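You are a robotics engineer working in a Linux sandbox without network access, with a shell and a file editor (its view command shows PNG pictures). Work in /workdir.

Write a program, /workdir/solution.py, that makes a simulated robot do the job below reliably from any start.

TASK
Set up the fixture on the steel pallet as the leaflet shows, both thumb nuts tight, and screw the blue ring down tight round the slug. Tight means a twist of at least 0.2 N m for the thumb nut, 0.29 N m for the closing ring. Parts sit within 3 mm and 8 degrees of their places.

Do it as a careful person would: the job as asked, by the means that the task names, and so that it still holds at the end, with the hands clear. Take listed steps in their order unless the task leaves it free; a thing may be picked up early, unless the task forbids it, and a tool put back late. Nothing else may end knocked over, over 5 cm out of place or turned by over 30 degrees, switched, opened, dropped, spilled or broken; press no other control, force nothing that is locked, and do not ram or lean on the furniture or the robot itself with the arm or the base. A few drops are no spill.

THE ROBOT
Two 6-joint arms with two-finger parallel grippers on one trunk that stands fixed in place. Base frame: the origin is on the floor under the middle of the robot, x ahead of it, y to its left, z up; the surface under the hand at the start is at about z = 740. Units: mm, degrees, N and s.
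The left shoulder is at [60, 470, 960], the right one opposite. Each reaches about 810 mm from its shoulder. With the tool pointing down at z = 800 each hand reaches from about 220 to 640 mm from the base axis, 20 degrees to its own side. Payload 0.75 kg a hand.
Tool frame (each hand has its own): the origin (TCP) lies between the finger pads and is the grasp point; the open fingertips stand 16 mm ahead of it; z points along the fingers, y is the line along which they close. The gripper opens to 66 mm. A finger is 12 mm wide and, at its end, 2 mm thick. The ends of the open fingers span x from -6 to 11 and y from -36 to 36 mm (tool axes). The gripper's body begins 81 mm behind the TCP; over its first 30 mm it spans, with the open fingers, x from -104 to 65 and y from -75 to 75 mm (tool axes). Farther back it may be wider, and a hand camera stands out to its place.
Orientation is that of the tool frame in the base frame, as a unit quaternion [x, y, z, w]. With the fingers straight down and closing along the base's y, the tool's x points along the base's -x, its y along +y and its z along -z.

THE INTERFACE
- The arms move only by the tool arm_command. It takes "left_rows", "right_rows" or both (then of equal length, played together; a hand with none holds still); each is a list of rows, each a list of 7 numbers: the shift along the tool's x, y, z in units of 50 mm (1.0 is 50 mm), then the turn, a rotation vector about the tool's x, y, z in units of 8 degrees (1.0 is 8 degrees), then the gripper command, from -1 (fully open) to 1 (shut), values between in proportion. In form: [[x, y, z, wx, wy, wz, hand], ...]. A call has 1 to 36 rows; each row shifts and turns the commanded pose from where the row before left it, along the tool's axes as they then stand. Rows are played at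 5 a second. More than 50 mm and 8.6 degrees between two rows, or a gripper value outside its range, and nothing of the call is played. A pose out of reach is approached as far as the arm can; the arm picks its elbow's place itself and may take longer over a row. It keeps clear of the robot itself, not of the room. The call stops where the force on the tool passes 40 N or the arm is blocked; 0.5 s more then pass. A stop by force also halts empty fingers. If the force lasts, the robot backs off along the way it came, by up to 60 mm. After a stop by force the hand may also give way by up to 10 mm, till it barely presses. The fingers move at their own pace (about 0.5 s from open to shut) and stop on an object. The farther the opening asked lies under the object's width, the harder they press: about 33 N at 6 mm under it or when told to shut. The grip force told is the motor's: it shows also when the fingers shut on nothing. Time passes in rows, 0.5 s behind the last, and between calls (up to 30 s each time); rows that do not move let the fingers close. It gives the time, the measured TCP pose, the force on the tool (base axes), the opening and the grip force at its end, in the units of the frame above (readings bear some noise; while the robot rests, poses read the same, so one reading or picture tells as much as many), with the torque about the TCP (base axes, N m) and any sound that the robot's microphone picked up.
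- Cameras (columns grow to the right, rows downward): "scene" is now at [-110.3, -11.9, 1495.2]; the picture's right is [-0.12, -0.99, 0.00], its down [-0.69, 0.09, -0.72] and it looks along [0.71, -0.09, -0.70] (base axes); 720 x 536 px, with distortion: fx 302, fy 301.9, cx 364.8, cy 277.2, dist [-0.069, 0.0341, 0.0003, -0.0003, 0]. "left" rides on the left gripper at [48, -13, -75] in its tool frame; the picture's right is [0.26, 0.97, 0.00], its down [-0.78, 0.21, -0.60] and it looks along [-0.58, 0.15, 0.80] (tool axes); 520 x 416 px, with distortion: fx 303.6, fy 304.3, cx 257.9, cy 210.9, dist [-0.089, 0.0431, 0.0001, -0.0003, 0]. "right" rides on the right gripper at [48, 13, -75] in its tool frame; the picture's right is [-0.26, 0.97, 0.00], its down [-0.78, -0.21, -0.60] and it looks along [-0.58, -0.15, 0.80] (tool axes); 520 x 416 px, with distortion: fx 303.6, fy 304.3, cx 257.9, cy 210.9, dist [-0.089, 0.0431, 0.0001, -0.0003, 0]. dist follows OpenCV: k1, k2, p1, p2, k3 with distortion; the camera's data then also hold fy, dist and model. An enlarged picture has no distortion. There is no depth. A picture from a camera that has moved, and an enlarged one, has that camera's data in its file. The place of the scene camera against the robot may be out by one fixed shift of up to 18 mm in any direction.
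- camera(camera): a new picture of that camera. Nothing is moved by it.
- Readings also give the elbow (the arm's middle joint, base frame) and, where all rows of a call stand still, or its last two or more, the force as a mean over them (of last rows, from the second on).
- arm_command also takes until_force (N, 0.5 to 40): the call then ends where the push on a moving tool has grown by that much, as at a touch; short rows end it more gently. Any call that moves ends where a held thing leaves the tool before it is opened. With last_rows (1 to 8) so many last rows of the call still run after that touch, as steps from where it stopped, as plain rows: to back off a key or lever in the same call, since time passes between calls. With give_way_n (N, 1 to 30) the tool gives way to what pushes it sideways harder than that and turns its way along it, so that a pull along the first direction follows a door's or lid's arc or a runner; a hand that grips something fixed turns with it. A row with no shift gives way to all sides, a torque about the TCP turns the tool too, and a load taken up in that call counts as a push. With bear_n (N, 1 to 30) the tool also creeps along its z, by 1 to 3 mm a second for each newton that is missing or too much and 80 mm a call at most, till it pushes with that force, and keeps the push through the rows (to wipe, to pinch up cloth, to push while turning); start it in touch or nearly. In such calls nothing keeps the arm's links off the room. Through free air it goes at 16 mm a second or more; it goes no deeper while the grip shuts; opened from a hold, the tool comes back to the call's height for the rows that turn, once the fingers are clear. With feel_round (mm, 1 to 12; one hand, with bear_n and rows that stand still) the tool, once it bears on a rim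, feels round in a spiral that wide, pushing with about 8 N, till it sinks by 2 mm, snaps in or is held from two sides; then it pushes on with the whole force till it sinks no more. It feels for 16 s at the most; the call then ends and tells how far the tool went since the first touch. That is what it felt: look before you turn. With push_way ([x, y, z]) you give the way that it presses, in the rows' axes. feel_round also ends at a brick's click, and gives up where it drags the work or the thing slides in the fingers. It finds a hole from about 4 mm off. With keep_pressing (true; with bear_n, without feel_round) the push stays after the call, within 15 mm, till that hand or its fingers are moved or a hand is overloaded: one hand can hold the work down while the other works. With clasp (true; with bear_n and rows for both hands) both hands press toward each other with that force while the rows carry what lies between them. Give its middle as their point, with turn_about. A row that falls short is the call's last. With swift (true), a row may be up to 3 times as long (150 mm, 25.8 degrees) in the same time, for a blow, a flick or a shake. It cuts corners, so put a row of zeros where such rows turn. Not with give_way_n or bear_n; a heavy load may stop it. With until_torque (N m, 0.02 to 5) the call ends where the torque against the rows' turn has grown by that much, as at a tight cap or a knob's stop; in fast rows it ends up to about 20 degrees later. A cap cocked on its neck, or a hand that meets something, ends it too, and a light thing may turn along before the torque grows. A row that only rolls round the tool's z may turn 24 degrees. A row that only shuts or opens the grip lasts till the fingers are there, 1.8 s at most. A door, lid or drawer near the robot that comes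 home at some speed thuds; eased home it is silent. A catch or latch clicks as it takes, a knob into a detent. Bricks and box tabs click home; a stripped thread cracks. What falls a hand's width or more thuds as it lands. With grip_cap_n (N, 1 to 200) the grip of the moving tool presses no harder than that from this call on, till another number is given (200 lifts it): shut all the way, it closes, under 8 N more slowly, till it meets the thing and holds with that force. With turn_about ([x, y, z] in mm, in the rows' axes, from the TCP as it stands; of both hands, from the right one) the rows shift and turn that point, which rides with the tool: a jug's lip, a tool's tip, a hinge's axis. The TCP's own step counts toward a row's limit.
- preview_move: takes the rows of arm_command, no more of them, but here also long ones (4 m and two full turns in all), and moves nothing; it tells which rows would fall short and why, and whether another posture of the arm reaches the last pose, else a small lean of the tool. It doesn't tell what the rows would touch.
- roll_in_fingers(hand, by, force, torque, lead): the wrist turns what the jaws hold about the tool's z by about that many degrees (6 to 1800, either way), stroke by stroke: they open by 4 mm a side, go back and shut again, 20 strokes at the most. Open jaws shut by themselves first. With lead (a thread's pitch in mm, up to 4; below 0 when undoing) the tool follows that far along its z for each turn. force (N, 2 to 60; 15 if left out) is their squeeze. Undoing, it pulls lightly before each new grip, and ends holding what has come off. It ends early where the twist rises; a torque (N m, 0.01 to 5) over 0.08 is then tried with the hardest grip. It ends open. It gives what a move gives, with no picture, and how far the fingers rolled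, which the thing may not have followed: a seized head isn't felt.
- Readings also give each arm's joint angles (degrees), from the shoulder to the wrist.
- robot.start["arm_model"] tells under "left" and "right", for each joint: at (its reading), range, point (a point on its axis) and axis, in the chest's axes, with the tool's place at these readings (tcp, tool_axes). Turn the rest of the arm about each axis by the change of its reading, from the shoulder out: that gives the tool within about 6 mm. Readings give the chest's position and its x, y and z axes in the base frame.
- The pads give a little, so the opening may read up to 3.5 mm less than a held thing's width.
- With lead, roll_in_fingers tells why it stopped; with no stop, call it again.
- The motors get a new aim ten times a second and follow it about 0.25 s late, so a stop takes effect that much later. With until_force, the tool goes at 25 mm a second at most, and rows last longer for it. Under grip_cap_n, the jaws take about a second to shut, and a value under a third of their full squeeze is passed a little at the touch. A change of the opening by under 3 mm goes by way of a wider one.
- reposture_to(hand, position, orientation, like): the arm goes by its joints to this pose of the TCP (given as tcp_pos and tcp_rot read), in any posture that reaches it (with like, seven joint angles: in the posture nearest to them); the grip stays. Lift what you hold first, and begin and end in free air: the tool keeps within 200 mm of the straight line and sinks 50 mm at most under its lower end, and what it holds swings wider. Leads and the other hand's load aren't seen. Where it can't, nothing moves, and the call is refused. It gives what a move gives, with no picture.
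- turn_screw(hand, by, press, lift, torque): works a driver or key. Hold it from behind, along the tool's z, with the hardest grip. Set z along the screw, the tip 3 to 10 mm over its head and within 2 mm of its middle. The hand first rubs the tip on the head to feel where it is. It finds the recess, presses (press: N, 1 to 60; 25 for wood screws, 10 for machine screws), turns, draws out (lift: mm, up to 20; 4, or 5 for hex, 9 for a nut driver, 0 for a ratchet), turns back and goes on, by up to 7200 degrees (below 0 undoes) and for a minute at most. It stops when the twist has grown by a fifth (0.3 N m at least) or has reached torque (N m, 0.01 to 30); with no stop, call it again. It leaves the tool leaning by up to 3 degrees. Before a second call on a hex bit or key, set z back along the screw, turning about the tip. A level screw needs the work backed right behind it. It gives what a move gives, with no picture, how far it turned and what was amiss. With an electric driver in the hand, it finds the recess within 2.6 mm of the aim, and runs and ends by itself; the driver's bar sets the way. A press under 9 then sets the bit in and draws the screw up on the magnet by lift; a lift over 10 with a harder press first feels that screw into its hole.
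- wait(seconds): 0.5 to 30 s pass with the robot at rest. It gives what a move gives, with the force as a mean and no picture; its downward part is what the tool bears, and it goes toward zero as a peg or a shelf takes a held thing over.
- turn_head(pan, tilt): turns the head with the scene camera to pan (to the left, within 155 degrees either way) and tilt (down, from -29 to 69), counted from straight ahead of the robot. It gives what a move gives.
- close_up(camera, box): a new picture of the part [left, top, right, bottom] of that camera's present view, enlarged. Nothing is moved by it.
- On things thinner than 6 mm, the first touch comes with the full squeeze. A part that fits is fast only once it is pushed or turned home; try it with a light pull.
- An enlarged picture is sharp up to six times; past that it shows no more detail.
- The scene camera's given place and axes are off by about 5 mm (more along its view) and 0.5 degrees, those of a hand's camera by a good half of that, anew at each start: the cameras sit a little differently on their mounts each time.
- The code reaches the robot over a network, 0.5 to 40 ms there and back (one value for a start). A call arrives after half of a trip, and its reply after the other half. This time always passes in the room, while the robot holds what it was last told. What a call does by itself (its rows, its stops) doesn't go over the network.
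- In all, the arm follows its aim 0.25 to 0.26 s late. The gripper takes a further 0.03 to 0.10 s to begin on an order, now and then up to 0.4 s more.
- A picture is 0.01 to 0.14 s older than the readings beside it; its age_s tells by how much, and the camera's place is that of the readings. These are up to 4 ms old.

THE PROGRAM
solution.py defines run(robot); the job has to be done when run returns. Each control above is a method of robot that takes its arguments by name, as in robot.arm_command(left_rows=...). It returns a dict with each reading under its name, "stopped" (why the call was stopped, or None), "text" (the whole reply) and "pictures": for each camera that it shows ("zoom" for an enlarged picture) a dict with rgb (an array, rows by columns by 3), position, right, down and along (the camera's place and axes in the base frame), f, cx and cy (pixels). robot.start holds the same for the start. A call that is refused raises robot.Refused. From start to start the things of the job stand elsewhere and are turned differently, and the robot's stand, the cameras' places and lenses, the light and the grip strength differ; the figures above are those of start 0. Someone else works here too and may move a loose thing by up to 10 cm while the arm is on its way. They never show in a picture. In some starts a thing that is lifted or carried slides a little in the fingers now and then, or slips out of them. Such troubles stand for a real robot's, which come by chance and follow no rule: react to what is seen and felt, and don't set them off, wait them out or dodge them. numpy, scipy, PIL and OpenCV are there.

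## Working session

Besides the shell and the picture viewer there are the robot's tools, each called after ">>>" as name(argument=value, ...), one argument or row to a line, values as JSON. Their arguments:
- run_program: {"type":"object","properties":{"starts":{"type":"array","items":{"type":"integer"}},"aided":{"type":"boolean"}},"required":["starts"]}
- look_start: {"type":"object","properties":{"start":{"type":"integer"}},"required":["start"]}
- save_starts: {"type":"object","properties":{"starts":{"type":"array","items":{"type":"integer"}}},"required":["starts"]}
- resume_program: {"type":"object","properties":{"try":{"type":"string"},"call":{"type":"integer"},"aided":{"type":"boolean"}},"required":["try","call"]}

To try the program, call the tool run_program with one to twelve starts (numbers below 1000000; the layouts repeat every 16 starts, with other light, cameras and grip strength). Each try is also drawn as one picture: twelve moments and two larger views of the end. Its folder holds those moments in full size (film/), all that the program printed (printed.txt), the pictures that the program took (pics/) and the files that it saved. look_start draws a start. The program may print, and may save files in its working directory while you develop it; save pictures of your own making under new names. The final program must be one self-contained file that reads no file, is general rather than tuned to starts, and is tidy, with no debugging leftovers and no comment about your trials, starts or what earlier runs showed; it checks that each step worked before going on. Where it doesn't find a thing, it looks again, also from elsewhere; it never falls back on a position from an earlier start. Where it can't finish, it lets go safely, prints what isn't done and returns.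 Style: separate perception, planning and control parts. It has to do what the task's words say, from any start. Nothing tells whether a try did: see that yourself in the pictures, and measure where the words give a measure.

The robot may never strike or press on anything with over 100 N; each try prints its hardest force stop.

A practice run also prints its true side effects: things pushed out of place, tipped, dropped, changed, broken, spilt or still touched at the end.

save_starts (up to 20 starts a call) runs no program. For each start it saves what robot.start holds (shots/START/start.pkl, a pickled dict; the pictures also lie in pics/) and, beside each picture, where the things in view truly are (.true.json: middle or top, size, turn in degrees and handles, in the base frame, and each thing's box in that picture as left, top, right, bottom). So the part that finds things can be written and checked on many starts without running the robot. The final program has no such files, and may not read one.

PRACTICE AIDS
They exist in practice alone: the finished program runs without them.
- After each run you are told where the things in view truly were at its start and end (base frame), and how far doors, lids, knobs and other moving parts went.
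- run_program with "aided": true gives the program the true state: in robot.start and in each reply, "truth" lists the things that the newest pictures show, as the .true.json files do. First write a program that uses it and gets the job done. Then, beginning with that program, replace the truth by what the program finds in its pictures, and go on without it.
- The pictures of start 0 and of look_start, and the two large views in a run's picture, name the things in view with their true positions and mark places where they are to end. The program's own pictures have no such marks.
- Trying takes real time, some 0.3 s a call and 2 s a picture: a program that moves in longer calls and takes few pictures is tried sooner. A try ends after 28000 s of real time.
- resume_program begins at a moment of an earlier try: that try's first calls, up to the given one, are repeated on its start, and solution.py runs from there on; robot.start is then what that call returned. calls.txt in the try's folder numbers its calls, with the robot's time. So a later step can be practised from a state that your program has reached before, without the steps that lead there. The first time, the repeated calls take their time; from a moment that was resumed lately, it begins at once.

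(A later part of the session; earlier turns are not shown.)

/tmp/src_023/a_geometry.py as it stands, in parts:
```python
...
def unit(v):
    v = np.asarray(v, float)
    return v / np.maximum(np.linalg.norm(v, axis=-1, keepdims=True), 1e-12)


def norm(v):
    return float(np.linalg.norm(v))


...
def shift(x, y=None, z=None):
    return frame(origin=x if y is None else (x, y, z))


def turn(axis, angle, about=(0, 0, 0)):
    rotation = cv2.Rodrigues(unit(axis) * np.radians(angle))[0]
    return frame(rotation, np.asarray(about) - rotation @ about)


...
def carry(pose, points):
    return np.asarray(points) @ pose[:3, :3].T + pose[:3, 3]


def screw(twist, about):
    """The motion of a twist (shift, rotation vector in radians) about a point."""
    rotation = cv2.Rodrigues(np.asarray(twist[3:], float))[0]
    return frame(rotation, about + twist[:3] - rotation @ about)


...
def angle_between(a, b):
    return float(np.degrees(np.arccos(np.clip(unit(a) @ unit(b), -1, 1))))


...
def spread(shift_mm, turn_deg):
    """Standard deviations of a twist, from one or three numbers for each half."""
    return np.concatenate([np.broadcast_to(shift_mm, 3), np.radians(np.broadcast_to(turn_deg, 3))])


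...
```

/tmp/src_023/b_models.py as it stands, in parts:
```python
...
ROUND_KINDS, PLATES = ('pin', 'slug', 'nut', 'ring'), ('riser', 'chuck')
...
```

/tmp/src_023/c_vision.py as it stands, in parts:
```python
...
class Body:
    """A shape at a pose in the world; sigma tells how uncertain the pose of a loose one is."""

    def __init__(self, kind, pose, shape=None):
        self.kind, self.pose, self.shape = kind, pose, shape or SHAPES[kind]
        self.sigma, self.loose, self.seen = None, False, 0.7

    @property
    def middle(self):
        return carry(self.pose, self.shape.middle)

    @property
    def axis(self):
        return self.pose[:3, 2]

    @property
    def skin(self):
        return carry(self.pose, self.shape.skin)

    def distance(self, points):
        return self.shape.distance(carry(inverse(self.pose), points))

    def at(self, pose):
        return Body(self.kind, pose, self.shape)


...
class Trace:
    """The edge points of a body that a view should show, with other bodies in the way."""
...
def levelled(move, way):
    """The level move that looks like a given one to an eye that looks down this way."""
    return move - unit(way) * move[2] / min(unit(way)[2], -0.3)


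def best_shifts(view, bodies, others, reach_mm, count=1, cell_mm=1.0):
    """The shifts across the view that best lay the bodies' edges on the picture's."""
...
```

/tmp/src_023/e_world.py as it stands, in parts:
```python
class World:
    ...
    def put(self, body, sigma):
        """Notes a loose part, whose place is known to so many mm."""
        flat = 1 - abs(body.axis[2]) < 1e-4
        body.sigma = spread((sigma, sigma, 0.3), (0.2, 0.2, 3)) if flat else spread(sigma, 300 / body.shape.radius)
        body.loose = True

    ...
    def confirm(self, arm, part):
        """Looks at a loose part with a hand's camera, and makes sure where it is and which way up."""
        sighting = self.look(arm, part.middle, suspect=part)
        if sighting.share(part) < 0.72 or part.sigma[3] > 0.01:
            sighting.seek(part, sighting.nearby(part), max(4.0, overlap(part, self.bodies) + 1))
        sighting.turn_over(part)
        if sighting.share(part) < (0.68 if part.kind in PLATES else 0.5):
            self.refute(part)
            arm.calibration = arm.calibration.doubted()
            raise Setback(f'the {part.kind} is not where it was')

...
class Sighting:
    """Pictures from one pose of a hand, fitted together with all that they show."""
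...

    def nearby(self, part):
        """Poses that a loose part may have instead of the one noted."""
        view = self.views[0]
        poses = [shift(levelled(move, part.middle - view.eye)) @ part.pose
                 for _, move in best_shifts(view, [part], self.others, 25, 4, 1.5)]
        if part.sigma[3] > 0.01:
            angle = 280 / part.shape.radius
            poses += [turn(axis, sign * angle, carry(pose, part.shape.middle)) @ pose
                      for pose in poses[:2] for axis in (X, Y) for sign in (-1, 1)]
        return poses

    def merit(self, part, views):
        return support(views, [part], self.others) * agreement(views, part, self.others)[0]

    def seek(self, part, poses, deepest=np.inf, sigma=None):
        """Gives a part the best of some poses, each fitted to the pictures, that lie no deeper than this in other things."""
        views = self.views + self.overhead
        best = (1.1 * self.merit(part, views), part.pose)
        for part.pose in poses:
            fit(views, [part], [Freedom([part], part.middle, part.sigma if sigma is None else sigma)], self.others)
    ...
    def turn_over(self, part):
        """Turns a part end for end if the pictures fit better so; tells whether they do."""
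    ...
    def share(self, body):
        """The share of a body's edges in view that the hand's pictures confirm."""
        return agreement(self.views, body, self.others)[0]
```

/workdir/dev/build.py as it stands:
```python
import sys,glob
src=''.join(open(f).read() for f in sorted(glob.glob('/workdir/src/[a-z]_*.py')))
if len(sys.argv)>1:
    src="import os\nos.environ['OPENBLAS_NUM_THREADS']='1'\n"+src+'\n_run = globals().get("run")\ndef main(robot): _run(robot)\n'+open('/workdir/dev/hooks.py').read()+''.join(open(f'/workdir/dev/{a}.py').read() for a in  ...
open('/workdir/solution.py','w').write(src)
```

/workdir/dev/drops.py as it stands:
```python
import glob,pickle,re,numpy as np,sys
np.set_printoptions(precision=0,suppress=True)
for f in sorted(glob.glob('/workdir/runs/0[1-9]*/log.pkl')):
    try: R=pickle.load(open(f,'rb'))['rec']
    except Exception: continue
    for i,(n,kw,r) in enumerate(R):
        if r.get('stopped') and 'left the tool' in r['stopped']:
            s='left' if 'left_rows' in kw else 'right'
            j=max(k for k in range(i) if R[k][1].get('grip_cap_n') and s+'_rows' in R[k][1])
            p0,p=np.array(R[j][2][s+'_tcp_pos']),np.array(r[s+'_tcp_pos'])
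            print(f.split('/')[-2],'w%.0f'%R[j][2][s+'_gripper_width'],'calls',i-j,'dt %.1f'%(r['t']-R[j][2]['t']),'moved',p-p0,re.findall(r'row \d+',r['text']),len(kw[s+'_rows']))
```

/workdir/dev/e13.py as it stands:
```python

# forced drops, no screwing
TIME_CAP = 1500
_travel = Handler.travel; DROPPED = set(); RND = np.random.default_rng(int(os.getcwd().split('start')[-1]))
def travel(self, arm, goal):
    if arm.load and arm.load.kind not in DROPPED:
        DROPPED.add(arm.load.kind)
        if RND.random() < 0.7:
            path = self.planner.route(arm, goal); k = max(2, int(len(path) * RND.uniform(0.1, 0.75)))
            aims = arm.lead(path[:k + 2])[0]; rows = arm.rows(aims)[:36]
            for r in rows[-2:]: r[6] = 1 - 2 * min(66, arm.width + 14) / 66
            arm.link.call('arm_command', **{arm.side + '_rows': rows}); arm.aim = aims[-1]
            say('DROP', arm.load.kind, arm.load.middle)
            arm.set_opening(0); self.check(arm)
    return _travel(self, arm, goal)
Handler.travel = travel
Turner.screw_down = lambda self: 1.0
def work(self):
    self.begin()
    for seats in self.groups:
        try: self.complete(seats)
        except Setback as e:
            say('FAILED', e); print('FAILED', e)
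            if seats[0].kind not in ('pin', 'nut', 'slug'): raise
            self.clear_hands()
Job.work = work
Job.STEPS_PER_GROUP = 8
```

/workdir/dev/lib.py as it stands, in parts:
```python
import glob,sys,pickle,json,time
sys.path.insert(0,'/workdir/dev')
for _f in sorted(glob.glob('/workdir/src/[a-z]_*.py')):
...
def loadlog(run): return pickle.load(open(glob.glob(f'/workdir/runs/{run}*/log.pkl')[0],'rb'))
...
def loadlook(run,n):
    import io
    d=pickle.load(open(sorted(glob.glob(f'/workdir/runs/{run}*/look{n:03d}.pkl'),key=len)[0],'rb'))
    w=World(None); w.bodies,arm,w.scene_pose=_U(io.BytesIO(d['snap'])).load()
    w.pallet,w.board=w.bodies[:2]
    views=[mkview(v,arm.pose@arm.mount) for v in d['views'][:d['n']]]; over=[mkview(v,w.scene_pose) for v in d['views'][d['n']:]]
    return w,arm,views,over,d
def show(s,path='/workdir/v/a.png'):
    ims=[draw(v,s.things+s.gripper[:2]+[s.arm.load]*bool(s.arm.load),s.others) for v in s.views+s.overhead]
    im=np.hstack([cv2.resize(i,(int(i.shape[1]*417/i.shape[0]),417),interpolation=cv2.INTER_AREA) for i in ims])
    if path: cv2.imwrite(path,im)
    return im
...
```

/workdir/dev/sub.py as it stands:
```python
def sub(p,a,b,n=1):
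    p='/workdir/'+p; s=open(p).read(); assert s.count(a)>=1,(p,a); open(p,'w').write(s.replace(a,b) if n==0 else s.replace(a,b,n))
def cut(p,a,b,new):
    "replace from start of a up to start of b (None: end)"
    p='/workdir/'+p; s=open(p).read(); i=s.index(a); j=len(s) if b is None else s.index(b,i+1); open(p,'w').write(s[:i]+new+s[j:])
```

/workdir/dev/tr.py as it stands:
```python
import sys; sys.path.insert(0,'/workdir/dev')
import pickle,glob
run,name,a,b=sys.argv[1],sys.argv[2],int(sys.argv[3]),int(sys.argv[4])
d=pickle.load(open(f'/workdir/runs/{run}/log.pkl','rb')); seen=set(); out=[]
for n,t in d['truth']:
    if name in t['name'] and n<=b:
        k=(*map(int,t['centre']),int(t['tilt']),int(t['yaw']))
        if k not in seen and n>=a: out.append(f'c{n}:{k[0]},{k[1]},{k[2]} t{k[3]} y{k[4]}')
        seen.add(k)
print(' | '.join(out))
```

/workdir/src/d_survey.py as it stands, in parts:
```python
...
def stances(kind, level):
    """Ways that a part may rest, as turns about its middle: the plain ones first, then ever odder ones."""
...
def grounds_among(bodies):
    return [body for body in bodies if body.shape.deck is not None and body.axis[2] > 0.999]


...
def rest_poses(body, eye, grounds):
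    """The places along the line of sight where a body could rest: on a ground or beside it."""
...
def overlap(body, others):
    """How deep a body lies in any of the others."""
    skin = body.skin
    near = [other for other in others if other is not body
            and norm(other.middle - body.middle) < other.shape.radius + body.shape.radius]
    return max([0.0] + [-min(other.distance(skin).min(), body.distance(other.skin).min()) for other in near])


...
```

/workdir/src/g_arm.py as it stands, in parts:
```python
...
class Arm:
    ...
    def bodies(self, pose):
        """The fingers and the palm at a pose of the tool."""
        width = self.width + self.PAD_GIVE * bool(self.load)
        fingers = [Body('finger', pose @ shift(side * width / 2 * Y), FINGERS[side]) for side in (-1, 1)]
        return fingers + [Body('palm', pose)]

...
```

```bash
cd /workdir; cat > /tmp/ed8.py <<'EOF'
import sys; sys.path.insert(0,'/workdir/dev')
from sub import *
cut('src/e_world.py','    def nearby(self, part):','    def merit(','''    def nearby(self, part):
        """Poses that a level part may have instead of the one noted."""
        view = self.views[0]
        return [shift(levelled(move, part.middle - view.eye)) @ part.pose
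                for _, move in best_shifts(view, [part], self.others, 25, 4, 1.5)]

    def askew(self, part, sigma):
        """Poses that a tilted part may have: the scene camera tells little of its distance and its turn."""
        view, random, found = self.views[0], self.world.random, []
        way = unit(part.middle - self.world.scene_pose[:3, 3])
        others = [body for body in self.others if body is not part]
        for scale in [0] + [sigma] * 90:
            twist = scale * np.r_[way * random.normal(), random.normal(0, 0.45 / part.shape.radius, 3)]
            trial = part.at(screw(twist, part.middle) @ part.pose)
            for score, move in best_shifts(view, [trial], others, 10 if scale else 25, 1, 1.2):
                found.append((score * len(Trace(view, trial)) ** 0.3, shift(move) @ trial.pose))
        return [pose for _, pose in sorted(found, key=lambda entry: -entry[0])[:8]]

''')
cut('src/e_world.py','        sighting = self.look(arm, part.middle, suspect=part)','        sighting.turn_over(part)','''        sighting = self.look(arm, part.middle, overhead=part.tilted, suspect=part)
        deepest = max(4.0, overlap(part, self.bodies) + 1)
        if part.tilted:
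            for sigma in (15, 8, 4):
                if sighting.share(part) < 0.8:
                    sighting.seek(part, sighting.askew(part, sigma), deepest)
        elif sighting.share(part) < 0.72:
            sighting.seek(part, sighting.nearby(part), deepest)
''')
sub('src/e_world.py','''        flat = 1 - abs(body.axis[2]) < 1e-4
        body.sigma = spread((sigma, sigma, 0.3), (0.2, 0.2, 3)) if flat else spread(sigma, 300 / body.shape.radius)
''','''        body.sigma = spread(sigma, 300 / body.shape.radius) if body.tilted else spread((sigma, sigma, 0.3), (0.2, 0.2, 3))
''')
sub('src/c_vision.py','''    @property
    def skin(self):
        return carry(self.pose, self.shape.skin)
''','''    @property
    def tilted(self):
        return abs(self.axis[2]) < np.cos(np.radians(1.5))

    @property
    def skin(self):
        return carry(self.pose, self.shape.skin)
''')
EOF
python3 /tmp/ed8.py; cat > dev/t30.py <<'EOF'
# replay confirm() on recorded looks of tilted suspects: t30.py [RUN n..]
from lib import *
import re
TN = {'steel pallet':'pallet','dowel pin':'pin','riser plate':'riser','chuck body':'chuck','soft jaw':'jaw','slim aluminium slug':'slug','thumb nut':'nut','closing ring':'ring'}
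def one(run,n,T,showit=False):
    w,arm,views,over,d=loadlook(run,n)
    if d['kw'].get('suspect') is None: return
    part=w.bodies[d['kw']['suspect']]
    if not part.tilted: return
    off=np.array([t for _,t in T if t['name']=='steel pallet'][0]['centre'])-w.pallet.middle
    ts=[t for k,t in T if abs(k-d['call'])<=2 and TN[t['name']]==part.kind]
    def err():
        if not ts: return ''
        t=min(ts,key=lambda t:norm(t['centre']-part.middle-off)); a=angle_between(part.axis,Z)
        return f"e{norm(part.middle+off-t['centre']):.1f} t{a:.0f}/{t['tilt']}"
    e0=err(); S=[]
    def look(arm,focus,zoom=2.2,overhead=False,suspect=None): S.append(Sighting(w,arm,views,over,suspect)); S.append(S[0].share(part)); return S[0]
    w.look=look; t=time.time()
    try: w.confirm(arm,part); r='ok'
    except Setback: r='REFUTED'
    print(run,n,part.kind,e0,f'{S[1]:.2f} ->',err(),f'{S[0].share(part):.2f}',r,f'{time.time()-t:.1f}s',flush=True)
    if showit: show(S[0])
if len(sys.argv)>2 and sys.argv[2].isdigit():
    T=loadlog(sys.argv[1])['truth']
    for n in sys.argv[2:]: one(sys.argv[1],int(n),T,True)
else:
  for d in sorted(sum((glob.glob(f'/workdir/runs/{a}*/') for a in sys.argv[1:]),[])):
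    run=d.split('/')[-2]; T=loadlog(run)['truth']
    for f in sorted(glob.glob(d+'look*.pkl')):
        if pickle.load(open(f,'rb'))['kw'].get('suspect') is not None: one(run,int(f[-7:-4]),T)
EOF
cd dev; (python3 t30.py 024 025_start32 > /tmp/a1.txt & python3 t30.py 025_start35 025_start36 025_start37 > /tmp/a2.txt; wait); cat /tmp/a1.txt /tmp/a2.txt
```

```text
024_start18 39 nut e370.9 t74/0 0.15 -> e354.8 t128/0 0.47 REFUTED 2.2s
024_start18 40 nut e0.3 t45/44 0.86 -> e0.5 t43/44 0.86 ok 0.4s
024_start18 41 nut e0.5 t43/44 0.91 -> e0.7 t43/44 0.91 ok 0.3s
024_start18 63 slug e0.6 t90/90 0.83 -> e0.6 t90/90 0.83 ok 0.2s
024_start18 64 slug e0.6 t90/90 0.81 -> e0.3 t90/90 0.81 ok 0.1s
024_start27 38 nut e1.4 t176/180 0.72 -> e1.2 t179/180 0.72 ok 0.4s
024_start27 44 nut e0.8 t90/90 0.79 -> e1.5 t90/90 0.79 ok 2.0s
024_start27 45 nut e1.5 t90/90 0.88 -> e1.7 t90/90 0.88 ok 0.3s
024_start28 11 riser e0.8 t13/14 0.31 -> e8.4 t15/14 0.89 ok 1.0s
024_start28 12 riser e7.1 t17/14 0.89 -> e7.4 t15/14 0.89 ok 0.4s
025_start32 8 pin e1.5 t85/90 0.68 -> e1.2 t90/90 0.68 ok 2.7s
025_start32 9 pin e1.4 t86/90 0.62 -> e2.3 t89/90 0.66 ok 2.2s
025_start32 10 pin e0.6 t95/90 0.68 -> e0.3 t88/90 0.79 ok 2.1s
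025_start32 12 pin e0.8 t90/90 0.71 -> e0.9 t90/90 0.71 ok 2.1s
025_start32 13 pin e1.0 t90/90 0.67 -> e1.3 t91/90 0.67 ok 2.1s
025_start32 19 riser e0.4 t26/25 0.87 -> e0.8 t24/25 0.87 ok 0.4s
025_start32 20 riser e0.7 t24/25 0.92 -> e0.7 t25/25 0.92 ok 0.2s
025_start32 24 chuck e0.9 t14/13 0.83 -> e1.2 t13/13 0.83 ok 0.2s
025_start32 25 chuck e1.2 t13/13 0.85 -> e0.9 t13/13 0.85 ok 0.2s
025_start32 26 chuck e0.8 t36/36 0.86 -> e0.8 t36/36 0.86 ok 0.6s
025_start32 27 chuck e0.8 t36/36 0.85 -> e1.0 t36/36 0.85 ok 0.4s
025_start32 48 jaw e30.1 t26/41 0.35 -> e5.7 t41/41 0.74 ok 2.5s
025_start32 49 jaw e45.3 t13/41 0.22 -> e45.6 t34/41 0.39 REFUTED 2.3s
025_start32 50 jaw e29.1 t28/41 0.37 -> e6.5 t41/41 0.72 ok 3.7s
025_start32 51 jaw e58.1 t151/41 0.16 -> e53.7 t170/41 0.50 ok 2.5s
025_start32 52 jaw e29.2 t28/41 0.32 -> e8.9 t44/41 0.60 ok 3.1s
025_start32 53 jaw e52.5 t30/41 0.25 -> e69.3 t146/41 0.45 REFUTED 2.3s
025_start35 13 riser e2.3 t12/13 0.83 -> e1.9 t14/13 0.83 ok 0.3s
025_start35 14 riser e1.9 t13/13 0.85 -> e1.7 t13/13 0.85 ok 0.2s
025_start35 47 jaw e9.6 t114/90 0.53 -> e5.6 t91/90 0.64 ok 3.0s
025_start35 48 jaw e8.9 t116/90 0.47 -> e11.9 t98/90 0.61 ok 2.3s
025_start35 56 jaw e1.9 t90/90 0.39 -> e1.6 t90/90 0.89 ok 1.0s
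025_start35 57 jaw e1.6 t90/90 0.92 -> e2.0 t90/90 0.92 ok 0.4s
025_start35 58 jaw e2.0 t90/90 0.92 -> e2.1 t90/90 0.92 ok 0.3s
025_start36 19 chuck e2.0 t19/20 0.87 -> e1.4 t20/20 0.87 ok 0.2s
025_start36 20 chuck e1.4 t20/20 0.84 -> e1.2 t20/20 0.84 ok 0.1s
025_start37 36 nut e2.0 t33/45 0.75 -> e2.0 t41/45 0.75 ok 2.3s
025_start37 37 nut e2.5 t44/45 0.77 -> e2.5 t44/45 0.77 ok 2.4s
025_start37 38 nut e1.7 t43/45 0.79 -> e1.8 t44/45 0.79 ok 2.4s
025_start37 53 jaw e1.7 t89/90 0.75 -> e1.5 t91/90 0.75 ok 2.4s
025_start37 54 jaw e1.6 t91/90 0.80 -> e1.7 t91/90 0.92 ok 0.4s
025_start37 55 jaw e1.8 t91/90 0.88 -> e1.4 t90/90 0.88 ok 0.5s
025_start37 56 jaw e1.3 t90/90 0.88 -> e1.4 t90/90 0.88 ok 0.4s
025_start37 58 jaw e1.9 t90/90 0.42 -> e3.4 t90/90 0.92 ok 1.3s
025_start37 59 jaw e3.9 t90/90 0.94 -> e3.0 t90/90 0.94 ok 0.4s
025_start37 76 ring e23.6 t96/180 0.36 -> e6.8 t95/180 0.52 ok 2.9s
025_start37 77 ring e22.6 t132/180 0.44 -> e11.8 t116/180 0.56 ok 2.6s
025_start37 78 ring e25.9 t52/180 0.51 -> e16.7 t53/180 0.58 ok 2.6s
025_start37 79 ring e25.2 t53/180 0.52 -> e17.2 t56/180 0.54 ok 2.2s
```

```bash
cd /workdir/dev; python3 t30.py 025_start35 48; cp ../v/a.png /tmp/x1.png; python3 t30.py 025_start35 47; python3 -c "
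import cv2,numpy as np
a,b=cv2.imread('/workdir/v/a.png'),cv2.imread('/tmp/x1.png'); cv2.imwrite('/workdir/v/a.png',np.vstack([a,b]))"; python3 tr.py 025_start35 jaw 330 342 2>&1 | tail -3
```

```text
025_start35 48 jaw e8.9 t116/90 0.47 -> e11.9 t98/90 0.61 ok 2.6s
025_start35 47 jaw e9.6 t114/90 0.53 -> e5.6 t91/90 0.64 ok 3.3s
c339:382,-70,766 t90 y35
```

View /workdir/v/a.png

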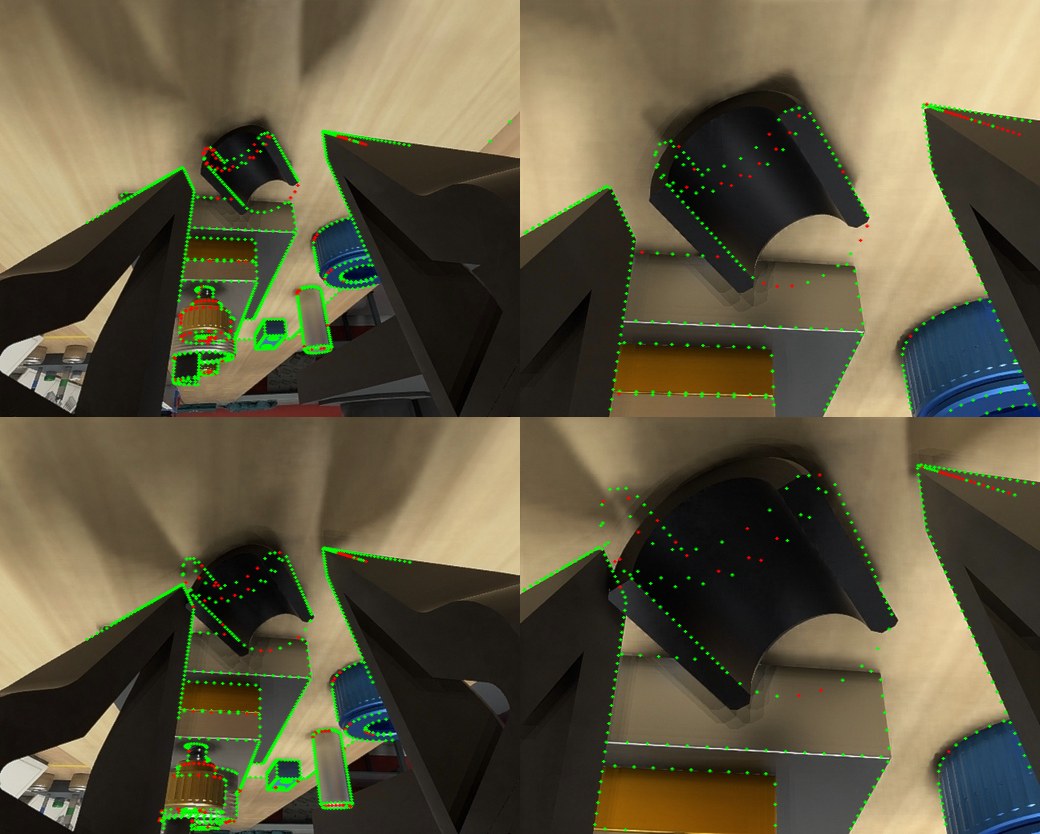

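```bash
cd /workdir; cat > /tmp/ed9.py <<'EOF'
import sys; sys.path.insert(0,'/workdir/dev')
from sub import *
cut('src/e_world.py','    def askew(self, part, sigma):','    def merit(','''    def settle(self, part, deepest):
        """Searches for the pose of a tilted part, of whose distance and turn the scene camera tells little."""
        eye, random = self.world.scene_pose[:3, 3], self.world.random
        grounds = grounds_among([body for body in self.world.bodies if body is not part])
        way = unit(part.middle - eye)
        for sigma in (15, 8, 4):
            if self.share(part) > 0.8:
                return
            twists = sigma * np.c_[np.outer(random.normal(size=90), way), random.normal(0, 0.45 / part.shape.radius, (90, 3))]
            poses = [screw(twist, part.middle) @ part.pose for twist in twists]
            if sigma == 15:
                for stance in stances(part.kind, 0) + stances(part.kind, 1):
                    poses += rest_poses(part.at(shift(part.middle) @ stance @ shift(-part.shape.middle)), eye, grounds)[:1]
            self.seek(part, self.likeliest(part, [part.pose], 25, 1) + self.likeliest(part, poses, 10, 8), deepest)

    def likeliest(self, part, poses, reach, count):
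        """Those of some rough poses that best match the wide picture when they are shifted across it."""
        view, found = self.views[0], []
        others = [body for body in self.others if body is not part]
        for trial in map(part.at, poses):
            for score, move in best_shifts(view, [trial], others, reach, 1, 1.2):
                found.append((score * len(Trace(view, trial)) ** 0.3, shift(move) @ trial.pose))
        return [pose for _, pose in sorted(found, key=lambda entry: -entry[0])[:count]]

''')
sub('src/e_world.py','''            for sigma in (15, 8, 4):
                if sighting.share(part) < 0.8:
                    sighting.seek(part, sighting.askew(part, sigma), deepest)
''','''            sighting.settle(part, deepest)
''')
sub('src/e_world.py',"(0.68 if part.kind in PLATES else 0.5):","(0.68 if part.kind in PLATES else 0.57 if part.tilted else 0.5):")
EOF
python3 /tmp/ed9.py; cd dev; (python3 t30.py 024 025_start32 > /tmp/a1.txt & python3 t30.py 025_start35 025_start36 025_start37 > /tmp/a2.txt; wait); cat /tmp/a1.txt /tmp/a2.txt | awk '$(NF)+0>0.9'
```

```text
024_start18 39 nut e370.9 t74/0 0.15 -> e379.9 t106/0 0.50 REFUTED 2.8s
024_start27 44 nut e0.8 t90/90 0.79 -> e1.5 t90/90 0.79 ok 2.6s
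024_start28 11 riser e0.8 t13/14 0.31 -> e8.3 t15/14 0.90 ok 2.9s
025_start32 8 pin e1.5 t85/90 0.68 -> e1.2 t90/90 0.68 ok 3.3s
025_start32 9 pin e1.4 t86/90 0.62 -> e1.2 t88/90 0.70 ok 2.7s
025_start32 10 pin e0.6 t95/90 0.68 -> e0.4 t88/90 0.78 ok 2.4s
025_start32 12 pin e0.8 t90/90 0.71 -> e0.9 t90/90 0.71 ok 2.3s
025_start32 13 pin e1.0 t90/90 0.67 -> e1.3 t91/90 0.67 ok 2.3s
025_start32 48 jaw e30.1 t26/41 0.35 -> e6.8 t30/41 0.71 ok 3.0s
025_start32 49 jaw e45.3 t13/41 0.22 -> e67.7 t89/41 0.37 REFUTED 2.7s
025_start32 50 jaw e29.1 t28/41 0.37 -> e2.7 t39/41 0.81 ok 4.1s
025_start32 51 jaw e58.1 t151/41 0.16 -> e48.7 t105/41 0.42 REFUTED 3.3s
025_start32 52 jaw e29.2 t28/41 0.32 -> e2.3 t140/41 0.80 ok 3.9s
025_start32 53 jaw e52.5 t30/41 0.25 -> e41.4 t39/41 0.35 REFUTED 2.9s
025_start35 47 jaw e9.6 t114/90 0.53 -> e2.6 t91/90 0.72 ok 4.1s
025_start35 48 jaw e8.9 t116/90 0.47 -> e2.6 t88/90 0.77 ok 3.3s
025_start35 56 jaw e1.9 t90/90 0.39 -> e1.6 t90/90 0.89 ok 1.7s
025_start37 36 nut e2.0 t33/45 0.75 -> e2.9 t44/45 0.78 ok 3.0s
025_start37 37 nut e2.5 t44/45 0.77 -> e2.5 t44/45 0.77 ok 2.8s
025_start37 38 nut e1.7 t43/45 0.79 -> e1.8 t44/45 0.79 ok 2.7s
025_start37 53 jaw e1.7 t89/90 0.75 -> e1.7 t90/90 0.89 ok 1.6s
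025_start37 58 jaw e1.9 t90/90 0.42 -> e3.3 t90/90 0.92 ok 1.7s
025_start37 76 ring e23.6 t96/180 0.36 -> e3.3 t178/180 0.76 ok 3.3s
025_start37 77 ring e22.6 t132/180 0.44 -> e16.7 t139/180 0.55 REFUTED 2.9s
025_start37 78 ring e25.9 t52/180 0.51 -> e9.2 t2/180 0.62 ok 3.2s
025_start37 79 ring e25.2 t53/180 0.52 -> e17.6 t58/180 0.55 REFUTED 2.8s
```

```bash
cd /workdir; sed -i 's/Job.STEPS_PER_GROUP = 8/Job.STEPS_PER_GROUP = 12/' dev/e13.py; python3 dev/build.py e13
```

```text
(no output)
```

>>> run_program(
  starts=[38,39,40,42],
  aided=true,
)

```text
start 38: the program ran to its end; ended at 239 s after 208 calls; force stops 0; side effects: none; picture: runs/026_start38/film.png
truly, at the start (base frame, mm): dowel pin middle [286.0, 112.0, 778.0], turned 42.0 degrees; dowel pin middle [304.0, 58.0, 778.0], turned 28.0 degrees; riser plate middle [395.0, 135.0, 765.0], turned -90.0 degrees; chuck body middle [550.0, 54.0, 776.0], turned 78.0 degrees; soft jaw middle [400.0, -185.0, 777.0], turned -90.0 degrees; soft jaw middle [400.0, -260.0, 777.0], turned -90.0 degrees; slim aluminium slug middle [577.0, -174.0, 769.0], turned -46.0 degrees; thumb nut middle [304.0, -135.0, 766.0], turned 148.0 degrees; thumb nut middle [337.0, -307.0, 766.0], turned -104.0 degrees; closing ring middle [576.0, -75.0, 767.0], turned 103.0 degrees; steel pallet middle [400.0, -50.0, 792.0], turned -90.0 degrees; fixture kit board middle [410.0, -50.0, 759.0], turned -90.0 degrees
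truly, at the end (base frame, mm): dowel pin middle [400.0, -12.0, 784.0], turned -53.0 degrees; dowel pin middle [400.0, -88.0, 784.0], turned 57.0 degrees; riser plate middle [400.0, -51.0, 787.0], turned -90.0 degrees; chuck body middle [484.0, -22.0, 786.0], turned 88.0 degrees; soft jaw middle [400.0, -185.0, 777.0], turned -90.0 degrees; soft jaw middle [400.0, -260.0, 777.0], turned -90.0 degrees; slim aluminium slug middle [577.0, -174.0, 769.0], turned -46.0 degrees; thumb nut middle [304.0, -135.0, 766.0], turned 148.0 degrees; thumb nut middle [337.0, -307.0, 766.0], turned -104.0 degrees; closing ring middle [576.0, -75.0, 767.0], turned 103.0 degrees; white banded end mill middle [509.0, 399.0, 781.0], turned -90.0 degrees; yellow collet middle [509.0, 451.0, 760.0], turned -90.0 degrees; yellow banded spot drill middle [557.0, 399.0, 781.0], turned -90.0 degrees; knurled collet nut middle [490.0, 330.0, 752.0], turned 90.0 degrees; blue collet middle [557.0, 451.0, 760.0], turned -90.0 degrees; red banded ball mill middle [605.0, 399.0, 781.0], turned -90.0 degrees
Trying again, because the pin slipped out of the fingers.
Trying again, because the chuck slipped out of the fingers.
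Trying again, because no hand can take the chuck.
Trying again, because no hand can take the chuck.
Trying again, because no hand can take the chuck.
Trying again, because no hand can take the chuck.
Trying again, because no hand can take the chuck.
Trying again, because no hand can take the chuck.
Trying again, because no hand can take the chuck.
Trying again, because no hand can take the chuck.
Trying again, because no hand can take the chuck.
Trying again, because no hand can take the chuck.
Trying again, because no hand can take the chuck.
FAILED no hand can take the chuck
Giving up, because no hand can take the chuck.
Not done: the chuck body is not in place; a thumb nut is not in place; a thumb nut is not in place; a soft jaw is not in place; a soft jaw is not in place; the slug is not in place; the ring is not in place.
real 323 cpu 89

start 39: the program ran to its end; ended at 639 s after 451 calls; force stops 0; side effects: none; picture: runs/026_start39/film.png
truly, at the start (base frame, mm): dowel pin middle [289.0, 209.0, 778.0], turned -47.0 degrees; dowel pin middle [288.0, 171.0, 778.0], turned -62.0 degrees; riser plate middle [403.0, 250.0, 760.0], turned 79.0 degrees; chuck body middle [508.0, 73.0, 776.0], turned 93.0 degrees; soft jaw middle [400.0, -185.0, 777.0], turned -90.0 degrees; soft jaw middle [400.0, -260.0, 777.0], turned -90.0 degrees; slim aluminium slug middle [466.0, -270.0, 787.0], turned 25.0 degrees; thumb nut middle [511.0, -337.0, 748.0], turned -120.0 degrees; thumb nut middle [585.0, -286.0, 748.0], turned 55.0 degrees; closing ring middle [572.0, -193.0, 768.0], turned 120.0 degrees; steel pallet middle [400.0, -50.0, 792.0], turned -90.0 degrees; fixture kit board middle [410.0, -50.0, 759.0], turned -90.0 degrees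; knurled collet nut middle [490.0, 330.0, 752.0], turned 90.0 degrees; knurled collet nut middle [556.0, 330.0, 752.0], turned 90.0 degrees; white banded end mill middle [509.0, 399.0, 781.0], turned -90.0 degrees; yellow banded spot drill middle [557.0, 399.0, 781.0], turned -90.0 degrees
truly, at the end (base frame, mm): dowel pin middle [400.0, -12.0, 784.0], turned -121.0 degrees; dowel pin middle [400.0, -88.0, 784.0], turned 57.0 degrees; riser plate middle [401.0, -51.0, 787.0], turned -90.0 degrees; chuck body middle [401.0, -50.0, 812.0], turned 90.0 degrees; slim aluminium slug middle [401.0, -50.0, 835.0], turned 35.0 degrees; thumb nut middle [400.0, -112.0, 822.0], turned -166.0 degrees; thumb nut middle [400.0, 12.0, 822.0], turned 56.0 degrees; closing ring middle [401.0, -50.0, 839.0], turned 91.0 degrees; white banded end mill middle [509.0, 399.0, 781.0], turned -90.0 degrees; yellow collet middle [509.0, 451.0, 760.0], turned -90.0 degrees; yellow banded spot drill middle [557.0, 399.0, 781.0], turned -90.0 degrees; knurled collet nut middle [490.0, 330.0, 752.0], turned 90.0 degrees; blue collet middle [557.0, 451.0, 760.0], turned -90.0 degrees; red banded ball mill middle [605.0, 399.0, 781.0], turned -90.0 degrees; red collet middle [605.0, 451.0, 760.0], turned -90.0 degrees; knurled collet nut middle [556.0, 330.0, 752.0], turned 90.0 degrees
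Trying again, because the pin slipped out of the fingers.
Trying again, because the riser slipped out of the fingers.
Trying again, because the chuck slipped out of the fingers.
Trying again, because the chuck is not where it was.
Trying again, because the chuck is not where it was.
Trying again, because the nut slipped out of the fingers.
Trying again, because the slug slipped out of the fingers.
Trying again, because the ring slipped out of the fingers.
The fixture is set up, and both nuts and the ring are tight.
real 639 cpu 159

start 40: the program ran to its end; ended at 202 s after 168 calls; force stops 0; side effects: none; picture: runs/026_start40/film.png
truly, at the start (base frame, mm): dowel pin middle [365.0, -55.0, 778.0], turned -90.0 degrees; dowel pin middle [567.0, -119.0, 778.0], turned -92.0 degrees; riser plate middle [380.0, 180.0, 760.0], turned -180.0 degrees; chuck body middle [619.0, 99.0, 774.0], turned 104.0 degrees; soft jaw middle [450.0, -235.0, 777.0], turned -90.0 degrees; soft jaw middle [450.0, -310.0, 777.0], turned -90.0 degrees; slim aluminium slug middle [263.0, -270.0, 752.0], turned -90.0 degrees; thumb nut middle [434.0, 43.0, 766.0], turned 103.0 degrees; thumb nut middle [532.0, -172.0, 766.0], turned -19.0 degrees; closing ring middle [400.0, -275.0, 773.0], turned 180.0 degrees; steel pallet middle [450.0, -100.0, 792.0], turned -90.0 degrees; fixture kit board middle [460.0, -100.0, 759.0], turned -90.0 degrees; knurled collet nut middle [540.0, 280.0, 752.0], turned 90.0 degrees; knurled collet nut middle [606.0, 280.0, 752.0], turned 90.0 degrees; white banded end mill middle [559.0, 349.0, 781.0], turned -90.0 degrees
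truly, at the end (base frame, mm): dowel pin middle [450.0, -62.0, 784.0], turned -59.0 degrees; dowel pin middle [450.0, -138.0, 784.0], turned -32.0 degrees; riser plate middle [302.0, -7.0, 762.0], turned 104.0 degrees; chuck body middle [619.0, 99.0, 774.0], turned 104.0 degrees; soft jaw middle [450.0, -235.0, 777.0], turned -90.0 degrees; soft jaw middle [450.0, -310.0, 777.0], turned -90.0 degrees; slim aluminium slug middle [263.0, -270.0, 752.0], turned -90.0 degrees; thumb nut middle [434.0, 43.0, 766.0], turned 103.0 degrees; thumb nut middle [532.0, -172.0, 766.0], turned -19.0 degrees; closing ring middle [400.0, -275.0, 773.0], turned 180.0 degrees; white banded end mill middle [559.0, 349.0, 781.0], turned -90.0 degrees; yellow collet middle [559.0, 401.0, 760.0], turned -90.0 degrees; yellow banded spot drill middle [607.0, 349.0, 781.0], turned -90.0 degrees; blue collet middle [607.0, 401.0, 760.0], turned -90.0 degrees; knurled collet nut middle [540.0, 280.0, 752.0], turned 90.0 degrees; red banded ball mill middle [655.0, 349.0, 781.0], turned -90.0 degrees
Trying again, because the pin is not where it was.
Trying again, because the riser slipped out of the fingers.
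Trying again, because no hand can take the riser.
Trying again, because no hand can take the riser.
Trying again, because no hand can take the riser.
Trying again, because no hand can take the riser.
Trying again, because no hand can take the riser.
Trying again, because no hand can take the riser.
Trying again, because no hand can take the riser.
Trying again, because no hand can take the riser.
Trying again, because no hand can take the riser.
Trying again, because no hand can take the riser.
Trying again, because no hand can take the riser.
FAILED no hand can take the riser
Giving up, because no hand can take the riser.
Not done: the riser is not in place; the chuck body is not in place; a thumb nut is not in place; a thumb nut is not in place; a soft jaw is not in place; a soft jaw is not in place; the slug is not in place; the ring is not in place.
real 296 cpu 99

start 42: the program ran to its end; ended at 173 s after 152 calls; force stops 0; side effects: none; picture: runs/026_start42/film.png
truly, at the start (base frame, mm): dowel pin middle [336.0, 259.0, 778.0], turned 87.0 degrees; dowel pin middle [322.0, 197.0, 778.0], turned -19.0 degrees; riser plate middle [448.0, 212.0, 765.0], turned -96.0 degrees; chuck body middle [548.0, 265.0, 776.0], turned -109.0 degrees; soft jaw middle [450.0, -135.0, 777.0], turned -90.0 degrees; soft jaw middle [450.0, -210.0, 777.0], turned -90.0 degrees; slim aluminium slug middle [314.0, 60.0, 787.0], turned -5.0 degrees; thumb nut middle [346.0, -39.0, 766.0], turned -119.0 degrees; thumb nut middle [638.0, -223.0, 748.0], turned 8.0 degrees; closing ring middle [622.0, -54.0, 768.0], turned 56.0 degrees; steel pallet middle [450.0, 0.0, 792.0], turned -90.0 degrees; fixture kit board middle [460.0, 0.0, 759.0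], turned -90.0 degrees; knurled collet nut middle [540.0, 380.0, 752.0], turned 90.0 degrees
truly, at the end (base frame, mm): dowel pin middle [450.0, -38.0, 784.0], turned 27.0 degrees; dowel pin middle [450.0, 38.0, 784.0], turned -63.0 degrees; riser plate middle [474.0, 75.0, 807.0], turned -87.0 degrees; chuck body middle [548.0, 265.0, 776.0], turned -109.0 degrees; soft jaw middle [450.0, -135.0, 777.0], turned -90.0 degrees; soft jaw middle [450.0, -210.0, 777.0], turned -90.0 degrees; slim aluminium slug middle [314.0, 60.0, 787.0], turned -5.0 degrees; thumb nut middle [346.0, -39.0, 766.0], turned -119.0 degrees; thumb nut middle [638.0, -223.0, 748.0], turned 8.0 degrees; closing ring middle [622.0, -54.0, 768.0], turned 56.0 degrees; white banded end mill middle [559.0, 449.0, 781.0], turned -90.0 degrees; yellow collet middle [559.0, 501.0, 760.0], turned -90.0 degrees; knurled collet nut middle [540.0, 380.0, 752.0], turned 90.0 degrees; yellow banded spot drill middle [607.0, 449.0, 781.0], turned -90.0 degrees; blue collet middle [607.0, 501.0, 760.0], turned -90.0 degrees; knurled collet nut middle [606.0, 380.0, 752.0], turned 90.0 degrees
Trying again, because the riser slipped out of the fingers.
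Trying again, because no hand can take the riser.
Trying again, because no hand can take the riser.
Trying again, because no hand can take the riser.
Trying again, because no hand can take the riser.
Trying again, because no hand can take the riser.
Trying again, because no hand can take the riser.
Trying again, because no hand can take the riser.
Trying again, because no hand can take the riser.
Trying again, because no hand can take the riser.
Trying again, because no hand can take the riser.
Trying again, because no hand can take the riser.
FAILED no hand can take the riser
Giving up, because no hand can take the riser.
Not done: the riser is not in place; the chuck body is not in place; a thumb nut is not in place; a thumb nut is not in place; a soft jaw is not in place; a soft jaw is not in place; the slug is not in place; the ring is not in place.
real 264 cpu 86
```

```bash
cd /workdir; ls; wc -l src/*; ls runs | tail -12
```

```text
dev
pics
runs
shots
solution.py
src
start0
tab.py
v
   266 src/a_geometry.py
   159 src/b_models.py
   304 src/c_vision.py
   342 src/d_survey.py
   323 src/e_world.py
    73 src/f_kinematics.py
   284 src/g_arm.py
   419 src/h_plan.py
   518 src/i_job.py
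  2688 total
024_start18
024_start25
024_start27
024_start28
025_start32
025_start35
025_start36
025_start37
026_start38
026_start39
026_start40
026_start42
## Turner class (screwing) rewritten 15:10. hooks.py limits STEPS_PER_GROUP to 10 in dev builds.
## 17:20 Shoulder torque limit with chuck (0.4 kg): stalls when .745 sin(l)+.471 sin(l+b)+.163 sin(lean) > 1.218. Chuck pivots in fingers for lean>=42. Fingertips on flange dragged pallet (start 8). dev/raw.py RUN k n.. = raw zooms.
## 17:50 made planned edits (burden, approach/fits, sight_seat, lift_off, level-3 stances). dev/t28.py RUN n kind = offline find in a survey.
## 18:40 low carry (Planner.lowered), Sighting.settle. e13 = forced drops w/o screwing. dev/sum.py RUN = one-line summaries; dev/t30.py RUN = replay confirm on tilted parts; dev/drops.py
```

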